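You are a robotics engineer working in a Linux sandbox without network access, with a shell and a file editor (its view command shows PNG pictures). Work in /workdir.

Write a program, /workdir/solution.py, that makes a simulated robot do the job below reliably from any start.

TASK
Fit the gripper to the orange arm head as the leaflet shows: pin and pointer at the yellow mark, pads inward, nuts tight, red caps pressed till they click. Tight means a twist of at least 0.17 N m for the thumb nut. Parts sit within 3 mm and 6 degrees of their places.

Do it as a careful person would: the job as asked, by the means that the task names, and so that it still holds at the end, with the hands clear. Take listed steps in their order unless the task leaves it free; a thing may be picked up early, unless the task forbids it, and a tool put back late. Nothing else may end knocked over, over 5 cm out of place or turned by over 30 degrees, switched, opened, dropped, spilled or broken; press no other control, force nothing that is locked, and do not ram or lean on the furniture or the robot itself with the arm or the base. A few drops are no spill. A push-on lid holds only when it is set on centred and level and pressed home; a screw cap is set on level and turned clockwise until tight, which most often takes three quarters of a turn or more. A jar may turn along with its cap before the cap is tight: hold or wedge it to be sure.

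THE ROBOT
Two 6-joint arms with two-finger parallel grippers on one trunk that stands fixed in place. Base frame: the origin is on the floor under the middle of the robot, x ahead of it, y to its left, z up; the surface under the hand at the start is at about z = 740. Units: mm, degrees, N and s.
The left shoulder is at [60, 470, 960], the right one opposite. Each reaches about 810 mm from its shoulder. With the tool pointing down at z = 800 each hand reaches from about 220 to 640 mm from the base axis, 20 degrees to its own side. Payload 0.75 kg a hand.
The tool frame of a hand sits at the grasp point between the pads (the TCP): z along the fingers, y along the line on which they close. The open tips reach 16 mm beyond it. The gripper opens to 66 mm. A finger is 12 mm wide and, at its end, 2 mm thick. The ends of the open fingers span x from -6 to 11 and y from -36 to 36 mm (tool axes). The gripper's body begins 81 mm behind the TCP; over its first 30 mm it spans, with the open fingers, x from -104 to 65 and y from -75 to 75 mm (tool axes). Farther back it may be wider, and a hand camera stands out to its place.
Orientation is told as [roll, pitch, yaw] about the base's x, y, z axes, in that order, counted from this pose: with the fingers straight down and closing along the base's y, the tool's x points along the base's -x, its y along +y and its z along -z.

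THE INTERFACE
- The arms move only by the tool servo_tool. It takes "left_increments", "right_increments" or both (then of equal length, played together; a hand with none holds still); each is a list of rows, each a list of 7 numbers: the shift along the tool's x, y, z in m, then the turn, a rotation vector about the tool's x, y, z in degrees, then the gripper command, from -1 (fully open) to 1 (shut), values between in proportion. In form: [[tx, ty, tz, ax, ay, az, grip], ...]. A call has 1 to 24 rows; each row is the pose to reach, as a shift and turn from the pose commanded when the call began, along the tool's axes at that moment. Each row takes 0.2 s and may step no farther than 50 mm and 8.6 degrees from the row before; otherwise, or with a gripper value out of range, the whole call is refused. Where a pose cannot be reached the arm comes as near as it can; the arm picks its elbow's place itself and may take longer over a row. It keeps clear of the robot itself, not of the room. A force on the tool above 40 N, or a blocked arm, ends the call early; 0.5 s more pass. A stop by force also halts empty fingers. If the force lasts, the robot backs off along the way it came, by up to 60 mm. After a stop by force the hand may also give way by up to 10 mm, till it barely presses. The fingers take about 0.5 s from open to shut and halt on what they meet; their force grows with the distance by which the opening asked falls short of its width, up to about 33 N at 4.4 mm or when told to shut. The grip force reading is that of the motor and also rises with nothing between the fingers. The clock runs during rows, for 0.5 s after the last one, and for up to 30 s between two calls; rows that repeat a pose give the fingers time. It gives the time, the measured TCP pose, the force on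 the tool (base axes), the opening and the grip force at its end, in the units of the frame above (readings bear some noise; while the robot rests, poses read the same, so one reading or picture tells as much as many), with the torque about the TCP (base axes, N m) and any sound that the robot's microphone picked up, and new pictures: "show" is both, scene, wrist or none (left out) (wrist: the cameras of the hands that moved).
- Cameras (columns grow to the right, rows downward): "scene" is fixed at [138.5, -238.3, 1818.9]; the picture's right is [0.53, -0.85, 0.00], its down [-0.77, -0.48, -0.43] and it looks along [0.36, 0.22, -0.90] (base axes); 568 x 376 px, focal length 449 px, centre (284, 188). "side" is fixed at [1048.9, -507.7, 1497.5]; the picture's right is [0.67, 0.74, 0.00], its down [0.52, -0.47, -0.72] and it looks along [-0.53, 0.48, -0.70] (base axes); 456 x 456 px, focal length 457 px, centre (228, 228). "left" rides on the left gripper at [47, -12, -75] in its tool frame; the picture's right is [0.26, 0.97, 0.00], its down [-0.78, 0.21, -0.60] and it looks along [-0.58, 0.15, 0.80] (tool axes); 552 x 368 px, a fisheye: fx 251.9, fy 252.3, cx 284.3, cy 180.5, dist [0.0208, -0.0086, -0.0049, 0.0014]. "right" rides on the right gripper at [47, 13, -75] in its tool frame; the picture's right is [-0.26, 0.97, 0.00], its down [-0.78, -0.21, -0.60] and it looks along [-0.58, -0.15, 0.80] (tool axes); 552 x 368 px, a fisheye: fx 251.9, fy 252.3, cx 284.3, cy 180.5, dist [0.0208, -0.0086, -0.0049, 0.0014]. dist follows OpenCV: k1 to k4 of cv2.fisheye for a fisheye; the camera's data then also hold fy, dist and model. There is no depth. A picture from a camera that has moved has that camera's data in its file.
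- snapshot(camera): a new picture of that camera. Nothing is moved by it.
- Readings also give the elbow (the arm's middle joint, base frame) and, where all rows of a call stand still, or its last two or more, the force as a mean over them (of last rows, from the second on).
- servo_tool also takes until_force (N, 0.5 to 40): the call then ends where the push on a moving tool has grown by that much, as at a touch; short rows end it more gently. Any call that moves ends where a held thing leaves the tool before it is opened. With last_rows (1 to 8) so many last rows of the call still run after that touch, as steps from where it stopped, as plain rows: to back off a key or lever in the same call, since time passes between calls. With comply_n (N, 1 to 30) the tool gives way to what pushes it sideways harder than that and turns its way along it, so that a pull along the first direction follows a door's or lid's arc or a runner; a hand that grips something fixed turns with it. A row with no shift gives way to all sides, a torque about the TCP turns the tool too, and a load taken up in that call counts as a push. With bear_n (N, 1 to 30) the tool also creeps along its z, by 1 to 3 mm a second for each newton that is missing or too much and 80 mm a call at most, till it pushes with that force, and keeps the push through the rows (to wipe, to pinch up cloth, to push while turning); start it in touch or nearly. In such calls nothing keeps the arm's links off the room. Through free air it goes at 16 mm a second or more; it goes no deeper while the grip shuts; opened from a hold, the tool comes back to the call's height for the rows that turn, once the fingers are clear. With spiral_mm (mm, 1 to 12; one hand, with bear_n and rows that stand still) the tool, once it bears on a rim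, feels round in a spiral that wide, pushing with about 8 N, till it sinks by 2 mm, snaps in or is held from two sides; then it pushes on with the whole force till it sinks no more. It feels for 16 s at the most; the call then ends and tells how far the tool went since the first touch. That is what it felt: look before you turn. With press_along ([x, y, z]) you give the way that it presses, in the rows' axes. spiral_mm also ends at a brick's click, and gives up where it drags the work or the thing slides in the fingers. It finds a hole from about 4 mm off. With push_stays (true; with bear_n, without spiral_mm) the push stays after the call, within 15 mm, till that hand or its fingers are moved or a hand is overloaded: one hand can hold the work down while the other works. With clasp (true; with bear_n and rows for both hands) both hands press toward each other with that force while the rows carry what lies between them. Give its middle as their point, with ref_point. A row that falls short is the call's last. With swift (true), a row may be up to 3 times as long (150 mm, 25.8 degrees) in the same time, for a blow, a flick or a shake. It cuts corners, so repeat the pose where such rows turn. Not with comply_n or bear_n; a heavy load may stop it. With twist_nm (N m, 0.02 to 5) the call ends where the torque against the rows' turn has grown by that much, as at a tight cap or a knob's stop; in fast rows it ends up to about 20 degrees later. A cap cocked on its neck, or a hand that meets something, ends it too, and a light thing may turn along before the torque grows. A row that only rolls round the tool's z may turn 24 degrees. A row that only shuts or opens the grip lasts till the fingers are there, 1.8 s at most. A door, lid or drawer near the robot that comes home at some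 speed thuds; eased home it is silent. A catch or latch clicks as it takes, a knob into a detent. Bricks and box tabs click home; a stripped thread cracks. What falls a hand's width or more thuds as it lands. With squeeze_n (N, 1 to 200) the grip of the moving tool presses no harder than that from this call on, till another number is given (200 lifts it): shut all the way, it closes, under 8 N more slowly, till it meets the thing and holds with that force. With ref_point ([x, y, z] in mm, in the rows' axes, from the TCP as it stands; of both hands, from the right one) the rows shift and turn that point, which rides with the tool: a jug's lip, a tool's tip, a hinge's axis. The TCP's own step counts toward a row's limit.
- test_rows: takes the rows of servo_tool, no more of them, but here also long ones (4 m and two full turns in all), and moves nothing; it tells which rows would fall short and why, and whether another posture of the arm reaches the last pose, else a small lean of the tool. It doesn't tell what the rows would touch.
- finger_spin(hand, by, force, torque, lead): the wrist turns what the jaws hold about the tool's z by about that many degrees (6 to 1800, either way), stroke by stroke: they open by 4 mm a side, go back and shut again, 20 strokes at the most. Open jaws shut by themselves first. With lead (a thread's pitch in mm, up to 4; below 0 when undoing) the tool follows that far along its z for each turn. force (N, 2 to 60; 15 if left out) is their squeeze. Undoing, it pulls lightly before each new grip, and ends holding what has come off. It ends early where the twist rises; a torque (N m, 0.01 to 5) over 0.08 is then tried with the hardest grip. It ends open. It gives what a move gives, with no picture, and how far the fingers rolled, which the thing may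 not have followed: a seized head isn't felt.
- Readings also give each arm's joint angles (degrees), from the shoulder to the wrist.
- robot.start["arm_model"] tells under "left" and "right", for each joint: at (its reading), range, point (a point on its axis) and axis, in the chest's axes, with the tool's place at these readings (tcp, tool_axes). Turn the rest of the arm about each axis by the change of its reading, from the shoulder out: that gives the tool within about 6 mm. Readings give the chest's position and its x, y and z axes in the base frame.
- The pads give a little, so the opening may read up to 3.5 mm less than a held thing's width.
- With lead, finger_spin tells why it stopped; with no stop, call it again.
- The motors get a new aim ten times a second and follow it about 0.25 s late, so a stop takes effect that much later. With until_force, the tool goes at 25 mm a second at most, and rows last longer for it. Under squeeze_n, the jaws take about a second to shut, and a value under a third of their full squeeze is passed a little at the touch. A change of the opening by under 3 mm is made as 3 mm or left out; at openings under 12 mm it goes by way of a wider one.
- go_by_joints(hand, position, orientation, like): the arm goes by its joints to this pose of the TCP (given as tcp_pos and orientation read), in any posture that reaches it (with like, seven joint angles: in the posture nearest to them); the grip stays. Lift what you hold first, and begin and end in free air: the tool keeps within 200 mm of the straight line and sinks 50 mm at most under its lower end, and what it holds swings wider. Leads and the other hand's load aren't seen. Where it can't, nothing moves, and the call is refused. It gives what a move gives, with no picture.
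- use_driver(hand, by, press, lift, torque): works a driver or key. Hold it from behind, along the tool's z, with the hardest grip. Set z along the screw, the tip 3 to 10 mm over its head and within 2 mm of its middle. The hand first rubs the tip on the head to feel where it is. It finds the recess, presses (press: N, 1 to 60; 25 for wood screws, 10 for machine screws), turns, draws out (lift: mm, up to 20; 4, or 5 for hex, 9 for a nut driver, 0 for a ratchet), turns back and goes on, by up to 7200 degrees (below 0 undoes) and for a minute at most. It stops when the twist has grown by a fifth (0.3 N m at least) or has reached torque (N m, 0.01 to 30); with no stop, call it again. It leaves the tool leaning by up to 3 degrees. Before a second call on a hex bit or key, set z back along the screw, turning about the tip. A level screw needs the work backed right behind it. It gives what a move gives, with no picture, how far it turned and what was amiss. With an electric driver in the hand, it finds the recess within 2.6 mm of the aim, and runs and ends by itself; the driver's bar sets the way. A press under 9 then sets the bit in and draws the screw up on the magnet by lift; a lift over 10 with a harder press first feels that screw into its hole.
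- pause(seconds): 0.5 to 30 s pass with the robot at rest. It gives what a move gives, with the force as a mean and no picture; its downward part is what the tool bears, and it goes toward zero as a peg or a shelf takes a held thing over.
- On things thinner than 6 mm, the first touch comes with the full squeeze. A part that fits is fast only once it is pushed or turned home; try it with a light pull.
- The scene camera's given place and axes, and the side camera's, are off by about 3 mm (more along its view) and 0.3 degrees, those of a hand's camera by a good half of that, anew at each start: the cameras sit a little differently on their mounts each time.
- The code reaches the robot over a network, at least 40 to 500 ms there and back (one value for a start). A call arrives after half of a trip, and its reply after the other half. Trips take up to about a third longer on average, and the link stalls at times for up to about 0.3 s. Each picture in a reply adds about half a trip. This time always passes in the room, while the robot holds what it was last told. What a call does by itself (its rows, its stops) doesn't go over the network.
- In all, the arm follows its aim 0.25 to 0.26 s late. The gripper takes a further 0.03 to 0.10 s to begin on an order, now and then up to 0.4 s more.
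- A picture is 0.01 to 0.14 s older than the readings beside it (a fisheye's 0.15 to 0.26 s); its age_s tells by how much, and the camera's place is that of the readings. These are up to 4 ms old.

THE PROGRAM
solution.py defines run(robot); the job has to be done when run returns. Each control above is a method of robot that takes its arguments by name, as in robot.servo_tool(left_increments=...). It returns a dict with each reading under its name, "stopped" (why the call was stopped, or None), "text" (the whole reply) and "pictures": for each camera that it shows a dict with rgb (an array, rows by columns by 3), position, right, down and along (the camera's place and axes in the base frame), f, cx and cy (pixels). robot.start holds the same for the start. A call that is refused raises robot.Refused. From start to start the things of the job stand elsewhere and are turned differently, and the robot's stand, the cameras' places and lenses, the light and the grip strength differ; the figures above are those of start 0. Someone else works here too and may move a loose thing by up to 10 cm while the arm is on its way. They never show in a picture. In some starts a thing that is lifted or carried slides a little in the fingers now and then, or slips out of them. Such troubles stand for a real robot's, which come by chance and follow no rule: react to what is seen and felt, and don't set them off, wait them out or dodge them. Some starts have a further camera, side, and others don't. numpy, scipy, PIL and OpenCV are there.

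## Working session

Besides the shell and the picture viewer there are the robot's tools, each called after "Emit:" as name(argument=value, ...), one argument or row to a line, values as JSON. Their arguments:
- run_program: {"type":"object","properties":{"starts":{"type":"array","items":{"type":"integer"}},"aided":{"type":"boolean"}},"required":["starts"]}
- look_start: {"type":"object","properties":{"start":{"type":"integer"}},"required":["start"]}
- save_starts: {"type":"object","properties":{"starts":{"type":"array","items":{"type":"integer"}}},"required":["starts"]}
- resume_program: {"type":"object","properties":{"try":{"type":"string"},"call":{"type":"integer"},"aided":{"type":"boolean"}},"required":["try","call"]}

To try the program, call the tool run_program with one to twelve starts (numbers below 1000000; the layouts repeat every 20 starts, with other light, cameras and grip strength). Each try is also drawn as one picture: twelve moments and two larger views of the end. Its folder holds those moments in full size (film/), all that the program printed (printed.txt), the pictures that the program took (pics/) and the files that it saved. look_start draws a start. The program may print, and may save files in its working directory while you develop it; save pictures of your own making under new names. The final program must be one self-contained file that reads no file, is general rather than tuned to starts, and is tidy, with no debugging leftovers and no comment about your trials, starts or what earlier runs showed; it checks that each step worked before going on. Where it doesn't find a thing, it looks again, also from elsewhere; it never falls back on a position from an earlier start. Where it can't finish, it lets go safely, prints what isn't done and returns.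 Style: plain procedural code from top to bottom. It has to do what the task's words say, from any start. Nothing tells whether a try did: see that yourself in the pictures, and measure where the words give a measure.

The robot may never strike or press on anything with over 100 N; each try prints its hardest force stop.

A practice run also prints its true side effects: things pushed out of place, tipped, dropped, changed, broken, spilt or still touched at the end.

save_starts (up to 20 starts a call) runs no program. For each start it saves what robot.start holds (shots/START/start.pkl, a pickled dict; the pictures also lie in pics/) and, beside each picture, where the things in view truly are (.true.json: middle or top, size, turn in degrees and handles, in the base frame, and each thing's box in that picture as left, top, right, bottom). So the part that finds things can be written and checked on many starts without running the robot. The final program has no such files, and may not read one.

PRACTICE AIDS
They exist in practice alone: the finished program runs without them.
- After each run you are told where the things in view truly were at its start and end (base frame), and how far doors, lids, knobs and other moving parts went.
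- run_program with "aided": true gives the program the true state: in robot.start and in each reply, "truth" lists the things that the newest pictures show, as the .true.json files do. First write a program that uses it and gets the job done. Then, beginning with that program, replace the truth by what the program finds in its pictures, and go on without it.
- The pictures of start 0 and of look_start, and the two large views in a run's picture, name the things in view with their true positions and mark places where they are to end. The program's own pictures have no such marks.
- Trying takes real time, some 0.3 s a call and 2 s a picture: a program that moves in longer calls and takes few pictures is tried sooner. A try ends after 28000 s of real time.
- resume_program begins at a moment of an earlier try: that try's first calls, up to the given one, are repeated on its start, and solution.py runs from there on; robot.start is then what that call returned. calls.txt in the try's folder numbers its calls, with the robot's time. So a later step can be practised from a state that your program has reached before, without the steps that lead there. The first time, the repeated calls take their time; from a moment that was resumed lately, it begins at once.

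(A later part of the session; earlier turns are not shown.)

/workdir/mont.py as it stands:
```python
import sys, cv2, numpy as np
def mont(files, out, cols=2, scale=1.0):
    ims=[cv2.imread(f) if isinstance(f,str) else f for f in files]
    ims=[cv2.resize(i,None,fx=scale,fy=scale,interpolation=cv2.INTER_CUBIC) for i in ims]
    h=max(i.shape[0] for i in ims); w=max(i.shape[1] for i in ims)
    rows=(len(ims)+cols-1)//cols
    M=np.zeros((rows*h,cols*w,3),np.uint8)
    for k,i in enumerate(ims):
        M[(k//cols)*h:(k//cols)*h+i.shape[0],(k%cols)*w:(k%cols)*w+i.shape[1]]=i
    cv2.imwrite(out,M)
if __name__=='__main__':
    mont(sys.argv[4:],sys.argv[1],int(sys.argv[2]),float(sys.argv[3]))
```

```bash
cd /workdir; cat src/d_motion.py
```

```text
# ---------------------------------------------------------------- what is known

world = {}  # the robot, its last readings, the head's pose, and the things on the table and on the head
arms = {}  # for each hand: its last command, its calibration, how its joints trail, and what it holds


def ask(control, **arguments):
    reply = getattr(world["robot"], control)(**arguments)
    if "left_tcp_pos" in reply:
        world["reading"] = reply
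    for sound in re.findall("snap|click|pop", str(reply.get("heard", ""))):
        world["clicked"] = sound != "pop"
    return reply


def reading(hand, name):
    return np.array(world["reading"][f"{hand}_{name}"], float)


def read_pose(hand):
    T = pose(reading(hand, "tcp_pos"))
    T[:3, :3] = Rotation.from_euler("xyz", reading(hand, "orientation"), degrees=True).as_matrix()
    return T @ DOWN


def read_joints(hand):
    """The joint readings, sharpened with the finer reading of the tool's pose."""
    q = np.delete(reading(hand, "joint angles"), 2)
    J = jacobian(hand, q)
    return q + np.linalg.solve(J.T @ J + 0.5 * np.eye(6), J.T @ difference(read_pose(hand), forward(hand, q)))


def joints(hand):
    return read_joints(hand) + arms[hand]["offsets"]


def tool(hand):
    return forward(hand, joints(hand))


def head_model():
    """The head with the parts fitted so far, in its own frame."""
    return HEAD + [s for kind, seat in world["fitted"] for s in placed(MODELS[kind], seat)]


def head_solids():
    return [] if world["head"] is None else placed(head_model(), world["head"])


def obstacles(*but):
    parts = [part for part in world["loose"] if not any(part is other for other in but)]
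    return head_solids() + [dict(s, margin=3) for part in parts for s in solids_of(part["kind"], part["pose"])] + [ROBOT_STAND]


def look(camera):
    """A new view from the scene camera or from a hand's camera."""
    picture = ask("snapshot", camera=camera)["pictures"][camera]
    table = table_colour(picture["rgb"])
    if table is not None:
        world["greens"].setdefault(camera, []).append(table)
    greens = world["greens"].get(camera, [np.array([117.0, 150, 122])])
    view = make_view(picture, camera_pose(picture), np.median(greens, 0))
    if camera in HANDS:
        view.update(joints=read_joints(camera), tool=tool(camera), pose=tool(camera) @ arms[camera]["mount"],
                    jaws=jaw_solids(reading(camera, "grip_width")))
    return view


# ---------------------------------------------------------------- keeping clear

def filled(corners, spacing):
    """Points along a closed outline."""
    return np.concatenate([np.linspace(a, b, int(norm(b - a) / spacing) + 1, endpoint=False)
                           for a, b in zip(corners, np.roll(corners, -1, 0))])


def box_points(x0, x1, y0, y1, z0, z1, spacing=14):
    axes = [np.linspace(a, b, int((b - a) / spacing) + 2) for a, b in ((x0, x1), (y0, y1), (z0, z1))]
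    grid = np.stack(np.meshgrid(*axes), -1).reshape(-1, 3)
    return grid[((grid == grid.min(0)) | (grid == grid.max(0))).any(1)]


JAW_POINTS = np.concatenate([filled(jaw_corners([np.interp(-z, -JAW[:, 0], column) for column in JAW.T], 0, 1), 4 - z / 12)
                             for z in (15.5, 12, 8, 4, 0, -4, -9, -14, -20, -26, -32, -38, -46, -52, -58, -68, -80)])
PALM_POINTS = np.concatenate([box_points(-24, 24, -75, 75, -111, -81), box_points(38, 66, -25, 25, -96, -70, 10),
                              box_points(-105, -55, -28, 28, -145, -100), box_points(-34, 34, -34, 34, -235, -125, 40)])
HAND_CORNERS = np.array([[0.6, 0, 15.5, 1], [9.9, 0, 15.5, 1], [68, 0, -67, 1], [-109, 0, -95, 1]])  # lowest when it leans


def hand_points(openings, load=None):
    """Points on the hand at one or more openings and on what it holds, in the tool frame, and the room that each should keep."""
    jaw = np.concatenate([JAW_POINTS + [0, opening / 2, 0] for opening in np.atleast_1d(openings)])
    points = np.concatenate([jaw, jaw * [1, -1, 1], PALM_POINTS])
    room = 0.06 * np.maximum(norm(points[:, [0, 2]] - TIP[[0, 2], 3], axis=1) - 40, 0)
    outline = carried(load["pose"], OUTLINES[load["kind"]]) if load else np.zeros((0, 3))
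    return np.r_[points, outline], np.r_[room, np.zeros(len(outline))]


def clearance(T, shape, solids):
    """The least room left between the hand's shape at this pose and the table, the walls or the solids."""
    points, room = carried(T, shape[0]), shape[1]
    near = within(solids, points.min(0) - 30, points.max(0) + 30)
    walls = [np.maximum(on_map(grid, points), points[:, 2] - top) - 4 for top, grid in world["walls"]]
    return (np.minimum.reduce([distances(near, points), points[:, 2] - TABLE_Z, *walls]) - room).min()


def strain(hand, T):
    """How awkward this tool pose, or each of a stack of poses, is for the arm; infinite where it is out of reach."""
    stretch, q = norm(wrist_reach(hand, T), axis=-1), backward(hand, T)
    roll, bend, spin = q.T[3:]
    fine = (210 < stretch) & (stretch < 599) & ((JOINT_LOW < q) & (q < JOINT_HIGH)).all(-1) & (bend > 16) & (abs(roll) < 125)
    cost = (np.maximum(stretch - 560, 0) / 26) ** 2 + (np.maximum(40 - bend, 0) / 16) ** 2 + (roll / 90) ** 2 + (spin / 200) ** 2
    return np.where(fine, cost, np.inf)


def within_reach(hand, T, stretch=600.5):
    """The pose, drawn in towards the shoulder where it lies too far out."""
    d = wrist_reach(hand, T)
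    share = min(np.sqrt(max(stretch ** 2 - d[2] ** 2, 0)) / np.hypot(d[0], d[1]), 1)
    return pose((share - 1) * d * [1, 1, 0]) @ T


def straight(hand, start, goal, step):
    """Joint angles along the straight way from one tool pose to another."""
    way = difference(goal @ TIP, start @ TIP)
    count = int(max(norm(way[:3]) / step, norm(way[3:]) * 4 / step)) + 1
    poses = [pose((start @ TIP)[:3, 3] + share * way[:3], share * way[3:]) @ pose(turn=twist(start)[3:]) @ inv(TIP)
             for share in np.arange(1, count + 1) / count]
    return [backward(hand, within_reach(hand, T)) for T in poses]


def swing(hand, start, end, step):
    """Joint angles along the even way from one posture to another."""
    poses = [forward(hand, q) for q in np.linspace(start, end, 9)]
    ways = np.array([difference(b, a) for a, b in zip(poses, poses[1:])])
    count = int(max(8 * norm(ways[:, :3], axis=1).max(), 40 * norm(ways[:, 3:], axis=1).max(), 5 * abs(end - start).max()) / step) + 1
    return list(np.linspace(start, end, count + 1)[1:])


def route(hand, goal):
    """A way to the goal that keeps clear of everything: up, across and down again, no higher than it has to."""
    arm, start, solids = arms[hand], tool(hand), obstacles()
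    shape, step = hand_points(reading(hand, "grip_width"), arm["load"]), 24 if arm["load"] else 34
    ends = np.array([start[:3, 3], goal[:3, 3]])
    least = min(clearance(T, shape, solids) for T in (start, goal))
    best = (-np.inf, None)
    for level in range(int(ends[:, 2].min()), 1180, 30):
        up, over = (within_reach(hand, raised(T, max(level - T[2, 3], 0))) for T in (start, goal))
        path = straight(hand, start, up, step * 0.6)
        path += swing(hand, path[-1], backward(hand, over), step) + straight(hand, over, goal, step * 0.6)
        path, spare = list(np.clip(path, JOINT_LOW - 2, JOINT_HIGH + 2)), np.inf
        for q in [q for a, b in zip([path[0]] + path, path) for q in ((a + b) / 2, b)]:
            T = forward(hand, q)
            wanted = min(22, least - 1 + 0.35 * norm(ends[:, :2] - T[:2, 3], axis=1).min())
            spare = min(spare, clearance(T, shape, solids) - wanted)
            if spare < best[0]:
                break
        if spare >= 0:
            return path
        best = max(best, (spare, path), key=lambda option: option[0])
    if best[0] < -6:
        raise Trouble(f"the {hand} hand has no clear way")
    return best[1]


# ---------------------------------------------------------------- moving
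# Each joint sags under its load and, by friction, stops short of its command; the commands allow for both. Rows count
# from the commanded pose, which is not told, so it is reckoned anew after each free move.

WEIGHT = dict(plate=0.25, body=1.3)  # as a share of an arm link's
SHOULDER_LIFT = 36.5  # the torque that the shoulder lifts with ease; at 5 per cent more it stalls
STIFFNESS = np.array([2.4, 3.5, 2.4, 0.5, 0.5, 0.5])  # N m for a degree


def gravity(hand, q, kind):
    """The torque on each joint from the arm's weight and from a part of this kind in the hand, in link weights times mm per degree."""
    points = np.array([F[:3, 3] for F in links(hand, q)])
    masses = ((1, (points[1] + points[2]) / 2, 2), (1, (points[2] + points[3]) / 2, 3), (1.2, (3 * points[5] + points[6]) / 4, 6),
              (WEIGHT.get(kind, 0), points[6], 6))
    return -sum(mass * jacobian(hand, q, point)[2] * (np.arange(6) < count) for mass, point, count in masses)


def overload(hand, T, kind):
    """By how many per cent a part of this kind at this tool pose loads the shoulder beyond what it lifts with ease."""
    return max(100 * (gravity(hand, backward(hand, T), kind)[1] / SHOULDER_LIFT - 1), 0)


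def trail(hand, q):
    """For each joint in this posture: how far it sags beyond its command, and how far friction holds it back."""
    load = arms[hand]["load"]
    lever = gravity(hand, q, load and load["kind"])
    return lever * [0, 0.066, 0.07, 0.4, 0.3, 0], abs(lever) * [0, 0.028, 0.012, 0, 0, 0] + [0.31, 0.17, 0.34, 0.05, 0.08, 0.18]


def send(hand, poses, **options):
    """Command these poses of the tool, one for each row. Gives the last reply."""
    arm, steps = arms[hand], []
    for T in poses:
        last = steps[-1] if steps else arm["sent"]
        way = twist(inv(last) @ T)
        count = int(max(norm(way[:3]) / 48, norm(way[3:]) / 8.3)) + 1
        steps += [last @ pose(way[:3] * i / count, way[3:] * i / count) for i in range(1, count + 1)]
    for first in range(0, len(steps), 24):
        batch = steps[first:first + 24]
        rows = [[*(twist(inv(arm["sent"]) @ T) * [1e-3, 1e-3, 1e-3, 1, 1, 1]).tolist(), 1 - arm["opening"] / 33] for T in batch]
        reply = ask("servo_tool", **{f"{hand}_increments": rows}, **options)
        arm["sent"] = batch[-1]
        if reply["stopped"]:
            arm["sent"] = read_pose(hand)
            break
        if "out of reach" in reply["text"]:
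            arm["sent"] = forward(hand, read_joints(hand) - trail(hand, joints(hand))[0])
            return dict(reply, stopped="out of reach")
    return reply


def follow(hand, path, free=True, push=0.0, **options):
    """Take the joints along this path, which is free if it ends in free air, with a downward push (N) for all or each row."""
    arm, here, way, commands = arms[hand], joints(hand), np.zeros(6), []
    for q, force in zip(path, np.broadcast_to(push, len(path))):
        moves = abs(q - here) > 0.025
        way, here = np.where(moves, np.sign(q - here), way), np.where(moves, q, here)
        sag, friction = trail(hand, q)
        torques = -force * np.degrees(jacobian(hand, q, (forward(hand, q) @ TIP)[:3, 3])[2]) / 1000
        commands.append(q - arm["offsets"] - sag + way * friction + torques / STIFFNESS)
    reply = send(hand, [forward(hand, q) for q in commands], **options)
    if free and not reply["stopped"]:
        miss = joints(hand) - path[-1]
        chance = np.clip(miss, -0.5, 0.5) * [0.2, 0.2, 0.2, 0.5, 0.5, 0.5] * abs(way) + np.clip(miss, -friction, friction) * (way == 0)
        arm["sent"] = forward(hand, commands[-1] + miss - chance)
    return reply


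def glide(hand, goal, step=8.0, **options):
    return follow(hand, straight(hand, tool(hand), goal, step), **options)


def travel(hand, goal):
    for other in HANDS:
        if other != hand and norm(goal[:3, 3] - rest_pose(hand)[:3, 3]) > 1:
            park(other)
    reply = follow(hand, route(hand, goal))
    if reply["stopped"]:
        raise Trouble(f"the {hand} arm was stopped: {reply['stopped']}")


def settle(hand, goal, point=TIP, within=0.8, tries=4):
    """Bring a point of the tool to where it lies at the goal; its height matters least. Gives the miss that is left."""
    weight = np.array([1, 1, 0.3, 1, 1, 1])
    for attempt in range(tries + 1):
        q = joints(hand)
        now = forward(hand, q) @ point
        miss = difference(goal @ point, now) * weight
        if attempt == tries or max(norm(miss[:3]), norm(miss[3:])) < within:
            return norm(miss[:3])
        J = jacobian(hand, q, now[:3, 3]) * weight[:, None]
        step = np.linalg.solve(J.T @ J + 0.1 * np.eye(6), J.T @ miss)
        follow(hand, [q + step / 2, q + step])


def grip(hand, opening, rows=3, **options):
    """Open or shut the fingers while the arm rests."""
    arms[hand]["opening"] = float(np.clip(opening, 0, 66))
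    return send(hand, [arms[hand]["sent"]] * rows, **options)


def vantages(hand, kind, T, distance, solids):
    """Tool poses from which this hand's camera sees a part at this pose well, best first and well apart."""
    middle, outline = middle_of(kind, T), carried(T, OUTLINES[kind]) + [0, 0, 1]
    heading, shape, options, chosen = np.degrees(np.arctan2(*(middle - shoulder(hand))[1::-1])), hand_points(66), [], []
    for yaw, lean, more in itertools.product(range(-75, 76, 25), (-30, -10, 10, 25, 40, 55), (0, 30, 70)):
        stand = tool_at(middle, heading + yaw, lean) @ pose((0.25 * (distance + more), 0, -distance - more))
        if np.isfinite(strain(hand, stand)) and clearance(stand, shape, solids) > 15:
            eye = (stand @ arms[hand]["mount"])[:3, 3]
            hidden = (cast(solids, eye, outline - eye)[0] < 1).mean()
            options.append((0.4 * strain(hand, stand) + 8 * hidden + more / 40 + (lean / 50) ** 2, stand, eye))
    for _, stand, eye in sorted(options, key=lambda option: option[0]):
        if all(norm(eye - other) > 90 for _, other in chosen):
            chosen.append((stand, eye))
    return [stand for stand, _ in chosen]


def look_from(hand, stand):
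    travel(hand, stand)
    grip(hand, 66, 2)
    return look(hand)


def rest_pose(hand):
    return tool_at((100, 225 * SIDE[hand], 1030), -80 * SIDE[hand])


def take_over(hand):
    """Go to the rest pose by the joints; from then on the commanded pose is known."""
    T = rest_pose(hand)
    ask("go_by_joints", hand=hand, position=T[:3, 3].tolist(),
        orientation=Rotation.from_matrix((T @ DOWN)[:3, :3]).as_euler("xyz", degrees=True).tolist())
    arms[hand]["sent"] = T


def park(hand):
    if norm(tool(hand)[:3, 3] - rest_pose(hand)[:3, 3]) > 60:
        travel(hand, rest_pose(hand))
        take_over(hand)


# ---------------------------------------------------------------- calibration
# The joints stand some degrees from where they are read. Pictures of the flange tell by how much.

def refine_calibration():
    """Fit the head's pose, the joints' offsets and the cameras' mounts to all sightings of the head."""
    def unpack(x):
        own = {hand: (y[:6], arms[hand]["given mount"] @ pose(y[6:9], y[9:])) for hand, y in zip(HANDS, x[4:].reshape(2, 12))}
        return upright(*x[:4]), own

    def misses(x):
        head, own = unpack(x)
        seen = [weight @ twist(inv(head) @ forward(hand, q + own[hand][0]) @ own[hand][1] @ T)
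                for hand, q, T, weight in world["sightings"]]
        return np.r_[np.concatenate(seen), (x - world["first guess"]) / spread]

    spread = np.r_[7, 7, 1, 0.4, np.tile([1, 1, 1, 4, 4, 4, 1.2, 1.2, 1.2, 0.2, 0.2, 0.2], 2)]
    world["calibration"] = least_squares(misses, world["calibration"], loss="soft_l1", f_scale=2, x_scale=spread, max_nfev=12).x
    world["head"], own = unpack(world["calibration"])
    for hand in HANDS:
        arms[hand]["offsets"], arms[hand]["mount"] = own[hand]


def sight_head(hand, view, rough):
    """Measure the head in this view and add that to the calibration. Tells whether it was seen well."""
    model, T = head_model(), world["head"]
    axis = pose(view["pose"][:3, 3]) @ pose(turn=twist(view["tool"])[3:])
    turns = (-6, -3, 0, 3, 6) if rough else (0,)
    T = max((match_colours(view, model, axis @ pose(turn=(0, 0, turn)) @ inv(axis) @ T, 54 if rough else 24, ground=None)
             for turn in turns), key=lambda match: match[0])[1]
    starts = [T @ pose(turn=(0, 0, turn)) for turn in (0, -3, 3)] + [world["head"]]
    T = max((fit_edges(view, model, T, (10, 10, 10, 4, 4, 4), (8, 6, 4, 3, 2, 1.5)) for T in starts), key=lambda fit: fit[0])[1]
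    found, T, information = fit_edges(view, model, T, (10, 10, 10, 4, 4, 4), (2, 1.5, 1, 1))
    if found < 0.6:
        return False
    doubt = 4 * inv(information + 1e-4 * np.eye(6)) + np.diag([0.25, 0.25, 0.25, 0.05, 0.05, 0.05]) ** 2
    world["sightings"].append((hand, view["joints"], inv(view["pose"]) @ T, np.linalg.cholesky(inv(doubt)).T))
    refine_calibration()
    return True


def calibrate(hand):
    """Look at the flange from several postures that differ as much as possible."""
    centre, solids, shape = world["head"][:3, 3], obstacles(), hand_points(66)
    heading = np.degrees(np.arctan2(*(centre - shoulder(hand))[1::-1]))
    stands = [(yaw, lean, back) for yaw in (0, -35, 35, -65, 65) for lean in (25, 10, 35, -10) for back in (125, 85)]
    poses = [tool_at(centre, heading + yaw, lean) @ pose((-22, 0, -back)) for yaw, lean, back in stands]
    poses = [within_reach(hand, T, 585) for T in poses if norm(within_reach(hand, T, 585)[:3, 3] - T[:3, 3]) < 50]
    poses = [T for T in poses if strain(hand, T) < 4.5 and clearance(T, shape, solids) > 22]
    tried, good = [], 0
    while good < 5 and len(tried) < min(len(poses), 12):
        aim = max(poses, key=lambda T: min(norm(backward(hand, T) - q) for q in tried)) if good else poses[len(tried)]
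        tried.append(backward(hand, aim))
        good += sight_head(hand, look_from(hand, within_reach(hand, raised(aim, 0 if good else 20))), rough=good < 2)
    if good < 3:
        raise Trouble(f"the {hand} hand's camera does not see the flange well")
```

```bash
cd /workdir; cat src/e_plan.py; cat exp/tail.py; cat exp/full.py; cat smoke.py; cat lg.sh
```

```text
# ---------------------------------------------------------------- keeping track of the loose parts
# A loose part has a kind, a pose, and the ground that it rests on (None: it is stuck in its seat).

# The steps of the leaflet: each part and its seat on the head.
STEPS = [("pin", upright(0, -PIN_Y, -14.5)), ("ring", upright(0, 0, -13.5)), ("plate", upright(0, 0, 0, -90)),
         ("body", upright(0, 0, 12, -90)), ("washer", upright(0, -STUD_Y, 20)), ("washer", upright(0, STUD_Y, 20)),
         ("nut", upright(0, -STUD_Y, 29)), ("nut", upright(0, STUD_Y, 29)),
         ("finger", upright(POST_X, 0, 59.5, -90)), ("finger", upright(-POST_X, 0, 59.5, 90)),
         ("cap", upright(POST_X, 0, 71.7)), ("cap", upright(-POST_X, 0, 71.7))]


def kinds_left():
    return [kind for kind, _ in STEPS[len(world["fitted"]):]]


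def known(kind):
    return [part for part in world["loose"] if part["kind"] == kind]


def missing(kind):
    return kinds_left().count(kind) - len(known(kind))


def overlap(a, b):
    return distances(solids_of(b["kind"], b["pose"]), middle_of(a["kind"], a["pose"])[None] * [1, 1, 0])[0] < 8


def note_parts(view):
    """Bring the list of loose parts up to date with this view."""
    head, eye, kinds = head_solids(), view["pose"][:3, 3], sorted(set(kinds_left()))
    area = (world["walls"][0][1] > 6) & (world["table"] > 4) & (np.hypot(MAP_X - eye[0], MAP_Y - eye[1]) < 450)
    parts = find_parts(view, kinds, head, area)
    for kind in world["fallen"].intersection(kinds):
        parts += find_fallen(view, kind, obstacles(*known(kind)), area)
    for part in world["loose"]:
        kind, T, ground = part["kind"], part["pose"], part["ground"]
        if not ground or norm(T[:3, 3] - eye) > 420 or share_shown(view, kind, T, obstacles(part)) < 0.7:
            parts.append(dict(part, fresh=not ground))
        elif match_colours(view, model_of(kind, T), T, 12, head, ground)[0] > 0.45:
            parts.append(dict(part, fresh=True, sure=0.8 * part["sure"]))
    world["loose"] = kept = []
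    for part in sorted(parts, key=lambda part: -part["sure"]):
        if missing(part["kind"]) and part["sure"] > 0.25 and not any(overlap(part, p) or overlap(p, part) for p in kept):
            kept.append(part)


def overview(hand, variant):
    """Views of the table on this hand's side, from places that differ with the variant."""
    y, yaw = ((250, 0), (130, -25), (370, 15), (60, -50))[variant % 4]
    views = []
    for x, lean in ((260, 0), (390, 0), (500, 5)):
        T = within_reach(hand, tool_at((x - 15 * (variant % 3), y * SIDE[hand], 985), yaw * SIDE[hand], lean), 590)
        if np.isfinite(strain(hand, T)):
            views.append(look_from(hand, T))
    return views


def search(kind, count, rounds):
    """Look over the table, from ever new places, till so many parts of this kind are known."""
    for attempt in range(rounds):
        if len(known(kind)) >= count:
            return
        if attempt == 2:
            world["fallen"].add(kind)
        world["searches"] += 1
        for view in overview(HANDS[world["searches"] % 2], world["searches"] // 2):
            note_parts(view)


def recover(hand, kind):
    """Look for a part that has dropped: below the hand, then round the head, then all over the table."""
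    world["fallen"].add(kind)
    below = upright(*(tool(hand) @ TIP)[:2, 3], TABLE_Z)
    places = [world["head"]] if distances(head_solids(), below[None, :3, 3])[0] < 0 else [below, world["head"]]
    for place in places:
        for stand in vantages(hand, kind, place, 130, obstacles())[:3]:
            if missing(kind):
                note_parts(look_from(hand, stand))
    search(kind, kinds_left().count(kind), 4)


# ---------------------------------------------------------------- choosing a hand and a grip
# The flange lies at the edge of the arms' reach, so the tool mostly has to lean. A part that no hand can both take and
# fit is first set down in a better place, and one that has fallen over is stood up by the same means.

# Where the fingertips go on each part: x, y, the height from above and from below, the tool's turns, the part's width,
# and the least and the most that the tool may lean against the part's upright.
HOLDS = {"pin": [(0, 0, 15.3, 9.7, (0,), 12, -90, 90)], "ring": [(0, 0, 14.8, 9.2, (0,), 28, -90, 90)],
         "plate": [(0, 0, 2, 2, (0, 180), 50, -54, 54)],
         "body": [(0, 0, 20, 20, (90, 270), 40, -54, 54),
                  (29, 0, 1.5, 1.5, (0,), 32, -54, -12), (29, 0, 1.5, 1.5, (180,), 32, 24, 54),
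                  (-29, 0, 1.5, 1.5, (180,), 32, -54, -12), (-29, 0, 1.5, 1.5, (0,), 32, 24, 54)],
         "washer": [(0, 0, 1.5, 1.5, (0,), 22, -54, 54)], "nut": [(0, 0, 11, 22, (0,), 24, -174, 180)],
         "finger": [(0, -19.6, 33, 33, (90, 270), 24, -174, 180), (0, -21.6, 35, 45, (0, 180), 12.7, -90, 90)],
         "cap": [(0, 0, 6, 13, (0,), 18, -174, 180)]}
MOST_LEAN = dict.fromkeys(MODELS, 55) | dict(finger=91, cap=91)  # a cap behind its finger is only reached from the side

# How far above its seat each part first meets what takes it.
DEPTH = dict(pin=14.5, ring=13.5, plate=37, body=25, washer=17, nut=8, finger=21, cap=9.5)
HOVER = 7.0
FIRST_TURN = 40  # a nut is turned this far before the fingers first let go of it


def grasps(kind):
    """All ways to hold a part, each with the tool's pose in the part's frame."""
    ways = []
    for x, y, low, high, yaws, width, least, most in HOLDS[kind]:
        for yaw, lean in itertools.product(yaws, range(least, most + 1, 6)):
            height = np.interp(abs(lean), (0, 50, 130, 180), (low, low + 3.8, high - 3.8, high))
            beyond = 4 * np.sign(lean) * (55 < abs(lean) < 125)
            ways.append(dict(tool=upright(x, y, height, yaw) @ tool_at((beyond, 0, 0), 0, lean), width=width, lean=lean,
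                             effort=abs(x) / 10))
    return ways


def symmetries(kind):
    """The turns about its own axes that leave a part as it is."""
    turns = [pose(turn=(0, 0, turn)) for turn in (range(0, 360, 5) if kind in ROUND else (0,))]
    flip = pose(2 * MIDDLES[kind], (0, 180, 0))
    return np.array(turns + [T @ flip for T in turns if kind in REVERSIBLE])


GRASPS, SYMMETRIES = ({kind: table(kind) for kind in MODELS} for table in (grasps, symmetries))


def gap(grasp, ground):
    """How far the fingers open round a part that rests on this ground, or in its seat."""
    return min(grasp["width"] + (16 if ground == "table" else 11 if ground else 7 if grasp["lean"] < 55 else -1), 66)


def stands_at(hand, kind, place, ways):
    """For each of these grasps: the tool poses that hold a part at this place, and how awkward each is for the arm."""
    T = place["pose"]
    stands = (T @ SYMMETRIES[kind]) @ np.array([grasp["tool"] for grasp in ways])[:, None]
    lean = np.degrees(np.arctan2(-stands[..., 2, 0], -stands[..., 2, 2]))
    fine = (abs(stands[..., 2, 1]) < 0.07) & (abs(lean) < MOST_LEAN[kind])
    fine[fine] = (stands[fine][:, 2] @ HAND_CORNERS.T).min(1) > TABLE_Z
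    if place["ground"]:
        onward, weight, blind = pose((0, 0, 40)), 0.5, 0
    else:
        onward = T @ pose((0, 0, DEPTH[kind] + HOVER), (0, 0, -FIRST_TURN * (kind == "nut"))) @ inv(T)
        weight, blind = 1, (np.minimum(lean[fine], 0) / 20) ** 2
    costs = np.full(fine.shape, np.inf)
    costs[fine] = weight * (strain(hand, stands[fine]) + strain(hand, onward @ stands[fine])) + (lean[fine] / 45) ** 2 + blind
    return stands, costs


def best_stand(hand, kind, place, grasp, solids):
    """The cost of holding a part at this place with this grasp, clear of the solids, and the tool's best pose for that."""
    (stands,), (costs,) = stands_at(hand, kind, place, [grasp])
    shape, best = hand_points([gap(grasp, place["ground"]), grasp["width"] - 3]), (np.inf, None)
    for i in np.argsort(costs):
        if costs[i] >= best[0] - 0.05:
            break
        room = clearance(raised(stands[i], 6), shape, solids)
        cost = costs[i] + (max(6 - room, 0) / 2) ** 2 + overload(hand, stands[i], kind) ** 2 * (0.15 if place["ground"] else 0.6)
        if cost < best[0] and room > 0.2 and clearance(stands[i], shape, solids) > 0.2:
            best = (cost, stands[i])
    return best


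def free_places(kind, rests, solids):
    """Places near the table's middle, and for a cap on the flange, where this part would rest clear of the others."""
    cells = map_points(np.ones(MAP_X.shape, bool), TABLE_Z)
    room = np.minimum.reduce([distances(solids, cells).reshape(MAP_X.shape), world["walls"][0][1] - 10, world["table"] + 4])
    poses = [spun(kind, resting(kind, rest, np.array([0, 0, TABLE_Z])), turn)
             for rest in rests for turn in ((0,) if spins_freely(kind, rest) else range(0, 360, 30))]
    spots = np.array([(x, y, 0) for x in range(270, 560, 15) for y in range(-400, 401, 15)], float)
    spare = np.array([on_map(room, (spots[:, None] + carried(T, OUTLINES[kind])).reshape(-1, 3)).reshape(len(spots), -1).min(1) for T in poses])
    rank, chosen, places = np.hypot(spots[:, 0] - 330, spots[:, 1]) - 2 * np.minimum(spare.max(0), 45), [], []
    for i in np.argsort(rank):
        if len(chosen) < 12 and spare[:, i].max() > 12 and all(norm(spots[i] - other) > 60 for other in chosen):
            chosen.append(spots[i])
            places += [dict(pose=pose(spots[i]) @ T, ground="table") for T, left in zip(poses, spare[:, i]) if left > 12]
    if kind == "cap":
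        flange = [world["head"] @ upright(a * x, b * y, 0) for a, b in itertools.product((1, -1), (1, -1)) for x, y in ((49, 44), (40, 52))]
        places += [dict(pose=T, ground="grey") for T in flange if distances(solids, T[None, :3, 3] + [0, 0, 5])[0] > 4]
    return places


def plan(part, seat):
    """The first move of the cheapest chain of moves that takes this part to its seat; its cost is infinite if there is none.

    The chain runs through a graph of places and of ways to hold the part. Its links are checked for room when first used.
    """
    kind, solids = part["kind"], obstacles(part)
    rests = [np.eye(4)] + (FALLEN[kind] if part["pose"][2, 2] < 0.9 else [])
    places = [part, dict(pose=world["head"] @ seat, ground=None)] + free_places(kind, rests, solids)
    ways, count, stands = list(itertools.product(HANDS, GRASPS[kind])), len(places), {}
    extra = np.add.outer([2 + world["detours"] + (place["pose"][2, 2] < 0.9) for place in places], [g["effort"] for _, g in ways])
    extra[0] += [sum(2 * np.exp(-((grasp["lean"] - lean) / 10) ** 2) for used, lean in world["tried"] if used == hand) for hand, grasp in ways]
    costs = extra + [np.concatenate([stands_at(hand, kind, place, GRASPS[kind])[1].min(1) for hand in HANDS]) for place in places]
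    rows, columns = np.nonzero(np.isfinite(costs))
    graph = csr_matrix((costs[rows, columns], (rows, count + columns)), (count + len(ways),) * 2)
    while True:
        totals, following = dijkstra(graph, directed=False, indices=1, return_predecessors=True)
        if not np.isfinite(totals[0]):
            return dict(cost=np.inf, hand=HANDS[int(part["pose"][1, 3] < 0)])
        chain = [0]
        while chain[-1] != 1:
            chain.append(following[chain[-1]])
        fresh = [(place, way - count) for place, way in map(sorted, zip(chain, chain[1:])) if (place, way - count) not in stands]
        if not fresh:
            way, target = chain[1] - count, chain[2]
            return dict(cost=totals[0], hand=ways[way][0], grasp=ways[way][1], start=stands[0, way], end=stands[target, way],
                        ground=places[target]["ground"])
        for place, way in fresh:
            cost, stands[place, way] = best_stand(ways[way][0], kind, places[place], ways[way][1], solids)
            graph[place, count + way] = cost + extra[place, way]




# ======== development wrapper ========
import pickle as _pk, time as _tm, traceback as _tb, base64 as _b64, zlib as _zl
np.set_printoptions(precision=2,suppress=True,linewidth=200)
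_D=dict(calls=[],fits=[],views=[],states=[],n=0,ev=[]); _T={}; _log=open('log.txt','w'); _print=print
def print(*a): _print(*a); _print(_D['n'],*a,file=_log,flush=True)
def _say(*a): _print(' %d'%_D['n'],*a,file=_log,flush=True)
_NAME={'centring ring':'ring','index pin':'pin','adaptor plate':'plate','gripper body':'body','thick washer':'washer','gripper finger':'finger','thumb nut':'nut','lock cap':'cap'}
_ask=ask
def ask(control,**k):
    r=_ask(control,**k); _D['n']+=1
    _D['calls'].append((control,k,{a:b for a,b in r.items() if a!='pictures'}))
    if 'out of reach' in r.get('text',''): _say('  [short]',r['text'][r['text'].index('out of reach')+45:].split('\n')[0][:130])
    if r.get('stopped'): _say('  [st]',r['stopped'][:110])
    if r.get('heard'): _say('  [heard]',r['heard'])
    return r
_look=look
def look(c):
    v=_look(c); v['id']=len(_D['views']); _D['views'].append(dict({k:x for k,x in v.items() if k not in('maps','smooth')},cam=c,call=_D['n'],green=np.median(world['greens'].get(c,[np.array([117.,150,122])]),0),truth=_D['calls'][-1][2].get('truth'),state=_pack())); return v
def _pack(): return _pk.dumps(({k:v for k,v in world.items() if k not in('robot','reading','walls','table','sightings','greens')},arms))
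def _state():
    w={k:v for k,v in world.items() if k not in('robot','reading')}; _D['states'].append((_D['n'],_zl.compress(_pk.dumps((w,arms)))))
def _restore(robot,blob):
    w,a=_pk.loads(_zl.decompress(_b64.b64decode(blob))); world.update(w,robot=robot,reading=robot.start,clicked=False); arms.update(a); _D['n']=_N0; _D['calls'].append(('start',{},{k:x for k,x in robot.start.items() if k!='pictures'}))
def _truth(kind=None):
    for c in _D['calls'][::-1]:
        if c[2].get('truth'): return [(_NAME[t['name']],t['centre'],t['yaw'],t['tilt'],t['foot_top_z'][0]) for t in c[2]['truth'] if t['name'] in _NAME and kind in (None,_NAME[t['name']])]
    return []
def _tr(kind,T):
    ts=_truth(kind)
    if not ts: return ''
    t=min(ts,key=lambda t:norm(np.array(t[1])-T[:3,3])); return 'TRUE %s y%d t%d'%(' '.join('%d'%x for x in t[1]),t[2],t[3])
def _guard(f,robot):
    try: f(robot)
    except Exception: print(_tb.format_exc()[-1200:])
    _pk.dump(_D,open('dev.pkl','wb')); print('calls',_D['n'],'views',len(_D['views']),'cpu %.0f'%_tm.process_time(),'time',world['reading']['time'],'settle',np.mean(_D.get('settles',[0]),0))
def _f(x):
    if isinstance(x,np.ndarray) and x.shape==(4,4): return '<%.1f %.1f %.1f y%.1f t%.1f>'%(*x[:3,3],yaw_of(x),tilt_of(x))
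    if isinstance(x,(tuple,list)): return ' '.join(map(_f,x))
    if isinstance(x,np.ndarray): return str(np.round(x,1))
    return '%.2f'%x if isinstance(x,float) else str(x)[:40]
def _trace(name,fmt):
    f=globals()[name]
    def g(*a,**k):
        r=f(*a,**k); t=fmt(r,*a)
        if t is not None: _say(name,t)
        return r
    globals()[name]=g
_fe=fit_edges
def fit_edges(*a,**k):
    r=_fe(*a,**k); _T.setdefault('f',[]).append(r[0]); return r
_trace('choose',lambda r,*a:'==== %s %s %s lean%d cost%.1f %s t%.0f'%(a[0],_f(r[0]['pose']),r[1]['hand'],r[1]['grasp']['lean'],r[1]['cost'],'RELAY'+_f(r[1]['end']@inv(r[1]['grasp']['tool'])) if r[1]['ground'] else '',world['reading']['time']))
_ml=measure_load
def measure_load(h,v):
    a=arms[h]['load']['pose']; _T['f']=[]; _ml(h,v); r=0; L=arms[h]['load']; T=v['tool']@L['pose']
    _say('load v%d f%.2f (tight %.2f wide %.2f)'%(v['id'],r,_T['f'][0],max(_T['f'][1:])),_f(twist(inv(TIP)@L['pose']@inv(a)@TIP)),'w%.1f'%reading(h,'grip_width'),'t%.1f'%tilt_of(T),_tr(L['kind'],T)); return r
_trace('measure_head',lambda r,v,seat,*a:'f%.2f '%_T['f'][-1]+_f(difference(r@seat,world['head']@seat)))
_lw=lower
_trace('lower',lambda r,h,p,z,*a:'%.1f %s -> %.1f xy%s'%(z,a,r,_f((inv(p)@tool(h)@arms[h]['load']['pose'])[:2,3])))
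_mc=match_colours
def match_colours(*a,**k):
    r=_mc(*a,**k); _T.setdefault('c',[]).append(r[0]); _T['c']=_T['c'][-20:]; return r
_lo=locate
def locate(v,k,near,heights=(0,)):
    r=_lo(v,k,near,heights); n=len(heights); _say('locate v%d %.2f '%(v['id'],r[0])+_f(twist(inv(near)@r[1])[:3]),'e',np.round(_T['f'][-n:][:4],2),'c',np.round(_T['c'][-n:][:4],2),_tr(k,r[2]@r[1])); return r
_trace('enter',lambda r,h,p:str(r)+' '+_tr(arms[h]['load']['kind'],p))
_trace('start_thread',lambda r,h,p:str(r))
_trace('turn',lambda r,h,p,a,*b:'%d Mz%.2f w%.1f %s'%(a,r,reading(h,'grip_width'),_tr('nut',p)))
_trace('longest_stroke',lambda r,h,p:'%s %d lean %d'%(h,8*len(r[0])-8,r[1]))
_trace('sight_head',lambda r,h,v:'%s %s f%.2f'%(h,r,_T['f'][-1])+_f(world['head']))
_trace('tell_rest',lambda r,vs,k,*a:_f(r)+_tr(k,r[1]) if len(vs)>1 else None)
_trace('find_head',lambda r,*a:_f(r))
_trace('note_parts',lambda r,v:'v%d '%v['id']+' '.join('%s%.2f(%d,%d%s)'%(p['kind'][:2],p['sure'],*p['pose'][:2,3],'' if p['pose'][2,2]>.9 and p['ground']=='table' else ' t%d %s'%(tilt_of(p['pose']),p['ground'])) for p in world['loose'] if p.get('fresh')))
_mp=measure_part
def measure_part(v,k,T,o,g='table'):
    r=_mp(v,k,T,o,g)
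    if _sys._getframe(1).f_code.co_name in('measure_loose',): _say('part v%d %.2f'%(v['id'],r[0]),_f(difference(r[1],T)),_tr(k,T))
    return r
import sys as _sys
def _txt(r): return ' | '.join(l for l in r['text'].split('\n') if not l.startswith(('left_','right_','time','chest','left joints','right joints','stopped')))[:300].replace('tool went since the first touch','')
def _q(h,i):
    w=world['reading']; world['reading']=[c[2] for c in _D['calls'] if 'left_tcp_pos' in c[2]][i]; q=read_joints(h); world['reading']=w; return q
_se=settle
def settle(h,g,*a,**k):
    n=_D['n']; r=_se(h,g,*a,**k); _D.setdefault('settles',[]).append((_D['n']-n,r)); return r
_fo=follow
def follow(h,path,free=True,push=0.0,**k):
    r=_fo(h,path,free,push,**k)
    if _sys._getframe(1).f_code.co_name=='press_cap': _say('press',np.max(push),_f(difference(tool(h)@TIP,forward(h,path[-1])@TIP)),'F',_f(reading(h,'ft_force')),_tr('cap',tool(h)@TIP))
    return r
_li=lift
def lift(h,z):
    a=tool(h); k=arms[h]['load']['kind']; _li(h,z)
    if k=='body': _say('lift over%.1f -> %.1f'%(overload(h,a,k),overload(h,tool(h),k)),_f((tool(h)-a)[:3,3]))
_fp=fit_part
def fit_part(kind,seat): _state(); _fp(kind,seat)
_run=run
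def run(robot): _guard(_run,robot)
# replays the first recorded calls of a run, to catch crashes early
import pickle,runpy,os,sys
D=pickle.load(open('/workdir/runs/027_start140/dev.pkl','rb'))
views={v['call']:v for v in D['views']}
class R:
    class Refused(Exception): pass
    start=pickle.load(open('/workdir/shots/0/start.pkl','rb')); n=0
    def __getattr__(s,name):
        def f(**k):
            while s.n<len(D['calls']) and D['calls'][s.n][0]!=name: s.n+=1
            if s.n>int(sys.argv[1]): print('smoke ok'); os._exit(0)
            r=dict(D['calls'][s.n][2]); s.n+=1
            if name=='snapshot': r['pictures']={k['camera']:views[s.n]['lens']}
            return r
        return f
os.makedirs('/tmp/smoke',exist_ok=True); os.chdir('/tmp/smoke')
runpy.run_path('/workdir/solution.py')['run'](R())
#!/bin/bash
# lg.sh run start from to
awk -v a=$3 -v b=$4 '$1>=a && $1<=b' runs/$(printf %03d $1)_start$2/log.txt | grep -v "${5:-measure_head}" | cut -c1-${W:-170}
```

```bash
cd /workdir; cat y7.py; ls -d runs/*_start{2,22,42,62,82,102,162,26,86,106,166} 2>/dev/null; for d in $(ls -d runs/*_start{22,42,62,82,102,162,26,86,106,166} 2>/dev/null); do echo $d; grep -h "==== body\|^ *[0-9]* lift over\|Trying.*body\|Not done" $d/log.txt 2>/dev/null | cut -c1-170; done
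```

```text
from p3 import *
def lever(hand,T):
    F=links(hand,backward(hand,T)); P=np.array([np.hypot(*(x[:3,3]-shoulder(hand))[:2]) for x in F])
    return (P[1]+P[2])/2+(P[2]+P[3])/2+1.2*(3*P[5]+P[6])/4+1.3*P[6]
def job(s):
    setup(s); world['fitted']=STEPS[:3]; world['loose']=[p for p in world['loose'] if p['kind'] not in('pin','ring','plate')]; kind,seat=STEPS[3]
    if not known('body'): return '%d ?'%s
    part=known('body')[0]; out='%2d %s y%d'%(s,part['pose'][:2,3].round(),yaw_of(part['pose']))
    for k in range(4):
        m=plan(part,seat); h=m['hand']
        if not np.isfinite(m['cost']): return out+' IMPOSSIBLE'
        out+=' | %s%d c%.0f %.0f q%.0f -> %s %.0f/%.0f'%(h[0],m['grasp']['lean'],m['cost'],lever(h,m['start']),backward(h,m['start'])[1],(m['end']@inv(m['grasp']['tool']))[:2,3].round(),lever(h,m['end']),lever(h,raised(m['end'],40)))
        if not m['ground']: break
        part['pose']=m['end']@inv(m['grasp']['tool']); world['detours']+=1
    return out
if __name__=='__main__':
  with mp.Pool(2) as p:
    for l in p.imap(job,range(20)): print(l,flush=True)
runs/008_start22
runs/008_start26
runs/020_start42
runs/021_start62
runs/022_start82
runs/022_start86
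runs/023_start102
runs/023_start106
runs/028_start162
runs/028_start166
runs/029_start162
runs/029_start166
runs/008_start22
runs/008_start26
runs/020_start42
 153 choose ==== body <738.0 331.6 739.3 y172.3 t0.0> left lean31 cost9.5 RELAY<550.0 300.0 740.0 y-150.0 t0.0> t284
157 Trying again: the body is not where it was seen
 160 choose ==== body <737.9 331.5 739.3 y172.1 t0.0> left lean31 cost9.5 RELAY<550.0 300.0 740.0 y-150.0 t0.0> t295
 183 choose ==== body <554.5 298.4 739.7 y-149.9 t0.0> left lean31 cost2.0  t336
341 Not done: nut, nut, finger, finger, cap, cap (the nut is not on its stud)
runs/021_start62
runs/022_start82
 139 choose ==== body <737.8 329.7 739.2 y172.1 t0.0> left lean31 cost9.6 RELAY<550.0 300.0 740.0 y-150.0 t0.0> t272
143 Trying again: the body is not where it was seen
 146 choose ==== body <738.6 329.5 739.2 y171.6 t0.0> left lean24 cost9.7 RELAY<550.0 300.0 740.0 y-150.0 t0.0> t285
 169 choose ==== body <550.3 298.8 739.5 y-149.8 t0.0> left lean31 cost2.0  t326
runs/022_start86
 151 choose ==== body <637.1 251.4 739.2 y20.5 t0.0> left lean-24 cost6.4 RELAY<550.0 300.0 740.0 y180.0 t0.0> t317
 176 choose ==== body <550.2 299.4 739.2 y179.8 t0.0> left lean31 cost2.0  t372
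runs/023_start102
 375 choose ==== body <736.5 329.6 739.2 y172.4 t0.0> left lean31 cost9.7 RELAY<390.0 400.0 740.0 y60.0 t0.0> t631
runs/023_start106
 359 choose ==== body <636.3 250.4 739.1 y20.5 t0.0> left lean-24 cost6.3 RELAY<550.0 400.0 740.0 y-150.0 t0.0> t752
runs/028_start162
runs/028_start166
runs/029_start162
 149 choose ==== body <737.2 329.4 739.0 y172.4 t0.0> left lean30 cost17.9 RELAY<463.5 292.6 740.0 y30.0 t0.0> t327
 161 lift over1.9 -> 1.5 [-0.8  0.2 28.9]
314 Trying again: the body was not found
402 Trying again: the body was not found
490 Trying again: the body was not found
578 Trying again: the body was not found
666 Trying again: the body was not found
754 Not done: body, washer, washer, nut, nut, finger, finger, cap, cap (the body was not found)
runs/029_start166
 141 choose ==== body <636.2 251.2 739.2 y20.3 t0.0> left lean24 cost10.9  t288
 155 lift over0.0 -> 0.0 [ 1.3 -0.7 31.8]
166 Trying again: no hand can take and fit the body
169 Trying again: no hand can take and fit the body
172 Trying again: no hand can take and fit the body
175 Trying again: no hand can take and fit the body
 178 choose ==== body <710.9 301.6 739.0 y166.8 t0.0> left lean24 cost18.9 RELAY<541.5 242.4 740.0 y-150.0 t0.0> t385
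 188 lift over0.7 -> 0.8 [ 2.5 -0.3 32.3]
 201 choose ==== body <543.2 240.8 739.8 y-149.9 t0.0> left lean36 cost9.3  t431
 212 lift over0.0 -> 0.0 [ 1.7 -0.6 33.1]
```

```bash
cd /workdir; export OMP_NUM_THREADS=1; cat dv.py; cat sub.py; timeout 500 python y7.py
```

```text
exec(open('/workdir/lib.py').read())
import zlib,pickle,glob,sys,time
from mont import mont
np.set_printoptions(precision=2,suppress=True,linewidth=200)
NAME={'centring ring':'ring','index pin':'pin','adaptor plate':'plate','gripper body':'body','thick washer':'washer','gripper finger':'finger','thumb nut':'nut','lock cap':'cap'}
def tpose(t):
    k=NAME[t['name']]; return k,upright(*t['centre'][:2],t['foot_top_z'][0],t['yaw'])@pose({'body':(-6,0,0),'finger':(0,8,0)}.get(k,(0,0,0)))
def load(run,s=None): return pickle.load(open(glob.glob(f'/workdir/runs/{run:03d}_start{"*" if s is None else s}/dev.pkl')[0],'rb'))
def getview(D,i):
    v=D['views'][i]; w=make_view(v['lens'],v['pose'],v['green']); w.update({k:x for k,x in v.items()}); return w
def draw(v,model,T,others=(),im=None,s=1,col=(255,0,255),o=(0,0),sp=3):
    eye=carried(inv(T),v['pose'][:3,3]); P,_=edge_points(model,eye,sp*norm(eye)/v['lens']['f']); R=P-eye
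    ok=(cast(model,eye,R)[0]>1-.5/norm(R,axis=1))&shown(v,carried(T,P),others); uv=pixels_of(v,carried(T,P[ok]))
    if im is not None:
        for u in (uv-o+.5)*s-.5: cv2.circle(im,tuple((u*16).astype(int)),14 if s<2 else 18,col,-1,cv2.LINE_AA,4)
    return uv
def overlay(v,items,size=440,pad=20,txt=''):
    uv=np.concatenate([draw(v,*it) for it in items]); H,W=v['smooth'].shape[:2]
    if len(uv)==0 or pad>300: lo,hi=np.zeros(2,int),np.array([W,H])
    else: lo=np.maximum(uv.min(0)-pad,0).astype(int); hi=np.minimum(uv.max(0)+pad,(W,H)).astype(int)
    s=size/(hi-lo).max(); im=cv2.resize(np.clip(v['lens']['rgb'][lo[1]:hi[1],lo[0]:hi[0]]*(np.array([117,150,122])/v['green']),0,255).astype(np.uint8)[...,::-1],None,fx=s,fy=s,interpolation=cv2.INTER_CUBIC)
    for it,c in zip(items,[(255,0,255),(255,255,0),(0,255,255)]*9): draw(v,*it[:2],it[2] if len(it)>2 else (),im,s,c,lo)
    if v['jaws']: im=im[::-1,::-1].copy()
    cv2.putText(im,txt,(3,14),0,.5,(0,0,0),3); cv2.putText(im,txt,(3,14),0,.5,(255,255,255),1); return im
def state(D,i=-1):
    b=D['states'][i][1]; w,a=pickle.loads(b if b[:1]==b'\x80' else zlib.decompress(b)); world.update(w); arms.update(a)
def vstate(D,i):
    w,a=pickle.loads(D['views'][i]['state']); world.update(w); arms.update(a); return getview(D,i)
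def sub(p,pairs):
    p='/workdir/'+p; s=open(p).read()
    for a,b in pairs:
        assert s.count(a)==1,(p,a,s.count(a)); s=s.replace(a,b)
    open(p,'w').write(s)
def between(p,a,b,new):
    p='/workdir/'+p; s=open(p).read(); assert s.count(a)==1,(a,s.count(a)); i=s.index(a); j=s.index(b,i) if b else len(s)
    open(p,'w').write(s[:i]+new+s[j:])
 0 [695. 278.] y88 | l-30 c12 2104 q57 -> [483. 232.] 1839/1830 | l30 c8 1621 q37 -> [490.  20.] 2032/2027
 1 [650. 266.] y23 | l24 c11 2010 q55 -> [490.  20.] 1983/1977
 2 [736. 329.] y173 | l30 c18 2123 q59 -> [493. 308.] 1841/1832 | l30 c8 1789 q54 -> [490.  20.] 2032/2027
 3 [551. 294.] y52 | l6 c5 1853 q50 -> [440.  70.] 1887/1883
 4 [627. 236.] y86 | l18 c11 2036 q55 -> [556. 233.] 1943/1935 | l30 c8 1934 q56 -> [490.  20.] 2032/2027
 5 [698. 220.] y107 | l54 c14 2165 q64 -> [408. 290.] 1703/1694 | l6 c6 1342 q26 -> [440.  70.] 1887/1883
 6 [634. 253.] y21 | l24 c11 1972 q53 -> [490.  20.] 1983/1977
 7 [568. 257.] y-63 | l48 c9 1781 q46 -> [490. -30.] 2122/2116
 8 [644. 217.] y-150 | l30 c6 2078 q57 -> [490.  20.] 2032/2027
 9 [616. 267.] y-29 | l30 c7 2061 q65 -> [490.  20.] 2032/2027
10 [698. 218.] y168 | l-24 c17 2119 q61 -> [482. 353.] 1826/1817 | l30 c8 1513 q35 -> [490.  20.] 2032/2027
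11 [522. 355.] y-180 | l6 c4 1658 q39 -> [490. 120.] 1895/1890
12 [587. 340.] y-121 | l18 c5 1789 q41 -> [490.  70.] 1950/1945
13 [627. 239.] y31 | l18 c13 2052 q57 -> [390. 128.] 1583/1564 | r42 c10 2165 q61 -> [540. -30.] 2077/2071
14 [637. 411.] y-61 | l18 c5 1937 q49 -> [490.  70.] 1950/1945
15 [634. 274.] y156 | l24 c17 1874 q46 -> [542. 242.] 1744/1728 | l30 c8 1713 q39 -> [490.  20.] 2032/2027
16 [506. 385.] y-72 IMPOSSIBLE
17 [714. 282.] y147 | l-24 c17 2110 q60 -> [480. 323.] 1846/1837 | l30 c8 1650 q44 -> [490.  20.] 2032/2027
18 [645. 135.] y19 | l-48 c14 2143 q63 -> [390.  83.] 1589/1567 | r30 c7 2090 q57 -> [540. -80.] 1995/1989
19 [637. 257.] y-107 | l30 c6 1957 q48 -> [490.  20.] 2032/2027
```

```bash
cd /workdir; cat p3.py; for d in $(ls -d runs/*_start{16,136,156} 2>/dev/null); do echo $d; grep -h "==== body\|^ *[0-9]* lift over\|Trying.*body\|Not done" $d/log.txt 2>/dev/null | cut -c1-170; done; ls runs | tail -26
```

```text
from dv import *
import json, multiprocessing as mp
def setup(s):
    st=pickle.load(open(f'shots/{s}/start.pkl','rb')); ts={}
    for f in glob.glob(f'shots/{s}/pics/*.true.json'):
        j=json.load(open(f)); j=j if isinstance(j,list) else j.get('things',j)
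        for t in j: ts[(t['name'],tuple(t['centre']))]=t
    parts=[dict(zip(('kind','pose'),tpose(t)),ground='table',sure=1) for t in ts.values() if t['name'] in NAME]
    p=st['pictures']['scene']; v=make_view(p,camera_pose(p),table_colour(p['rgb'])); h=find_head(v)[1]
    world.update(head=upright(*{3:(440,70),5:(440,70),16:(440,70),7:(490,-30),11:(490,120),12:(490,70),14:(490,70),13:(540,-30),18:(540,-80)}.get(s,(490,20)),840),fitted=[],loose=parts,tried=[],detours=0)
    world['table'],world['walls']=map_table([v],head_solids())
    D=glob.glob('runs/02[0-3]_start*'); D=[d for d in sorted(D) if int(d.split('start')[1])%20==s and glob.glob(d+'/dev.pkl') and pickle.load(open(d+'/dev.pkl','rb'))['states']]
    if D:
        w,a=pickle.loads(zlib.decompress(pickle.load(open(D[-1]+'/dev.pkl','rb'))['states'][0][1])); world['table'],world['walls']=w['table'],w['walls']
        for p in w['loose']:
            if missing(p['kind']) and not any(norm(p['pose'][:2,3]-q['pose'][:2,3])<25 for q in parts): parts.append(dict(p,ground='table'))
    return bool(D)
def wl(T): return np.degrees(np.arctan2(-T[2,0],-T[2,2]))
def simulate(kind,seat,only=None):
    out=''; world['detours']=0
    for k in range(6):
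        part,m=min(((p,plan(p,seat)) for p in ([only] if only else known(kind))),key=lambda o:o[1]['cost'])
        if not np.isfinite(m['cost']): out+=' IMPOSSIBLE'; break
        out+=' %s%d/%d'%(m['hand'][0],wl(m['start']),wl(m['end']))+('(%.0f)'%m['cost'] if k==0 else '')
        if not m['ground']: break
        part.update(pose=m['end']@inv(m['grasp']['tool']),ground=m['ground']); world['detours']+=1; only=part
        if m['ground']=='grey': out+='F'
    world['loose']=[p for p in world['loose'] if p is not part]
    return out
def job(s):
    real=setup(s); t0=time.process_time(); out=[]
    for kind,seat in STEPS:
        out.append(kind[:2]+(simulate(kind,seat) if known(kind) else ' ?')); world['fitted'].append((kind,seat))
    return '%2d%s %s %.0fs '%(s,' ' if real else '*',world['head'][:2,3],time.process_time()-t0)+' | '.join(out)
if __name__=='__main__':
    with mp.Pool(2) as p:
        for l in p.imap(job,list(map(int,sys.argv[1:])) or range(20)): print(l,flush=True)
runs/025_start136
 155 choose ==== body <512.8 380.6 740.3 y-72.0 t0.0> left lean6 cost4.3  t275
runs/027_start156
 167 choose ==== body <512.4 380.9 740.1 y-72.0 t0.0> left lean6 cost4.3  t306
 176 lift over0.0 -> 0.0 [ 2.6 -1.  32.7]
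027_start158
027_start159
028_start160
028_start161
028_start162
028_start163
028_start164
028_start165
028_start166
028_start167
028_start168
028_start169
028_start170
028_start171
029_start160
029_start161
029_start162
029_start163
029_start164
029_start165
029_start166
029_start167
029_start168
029_start169
029_start170
029_start171
```

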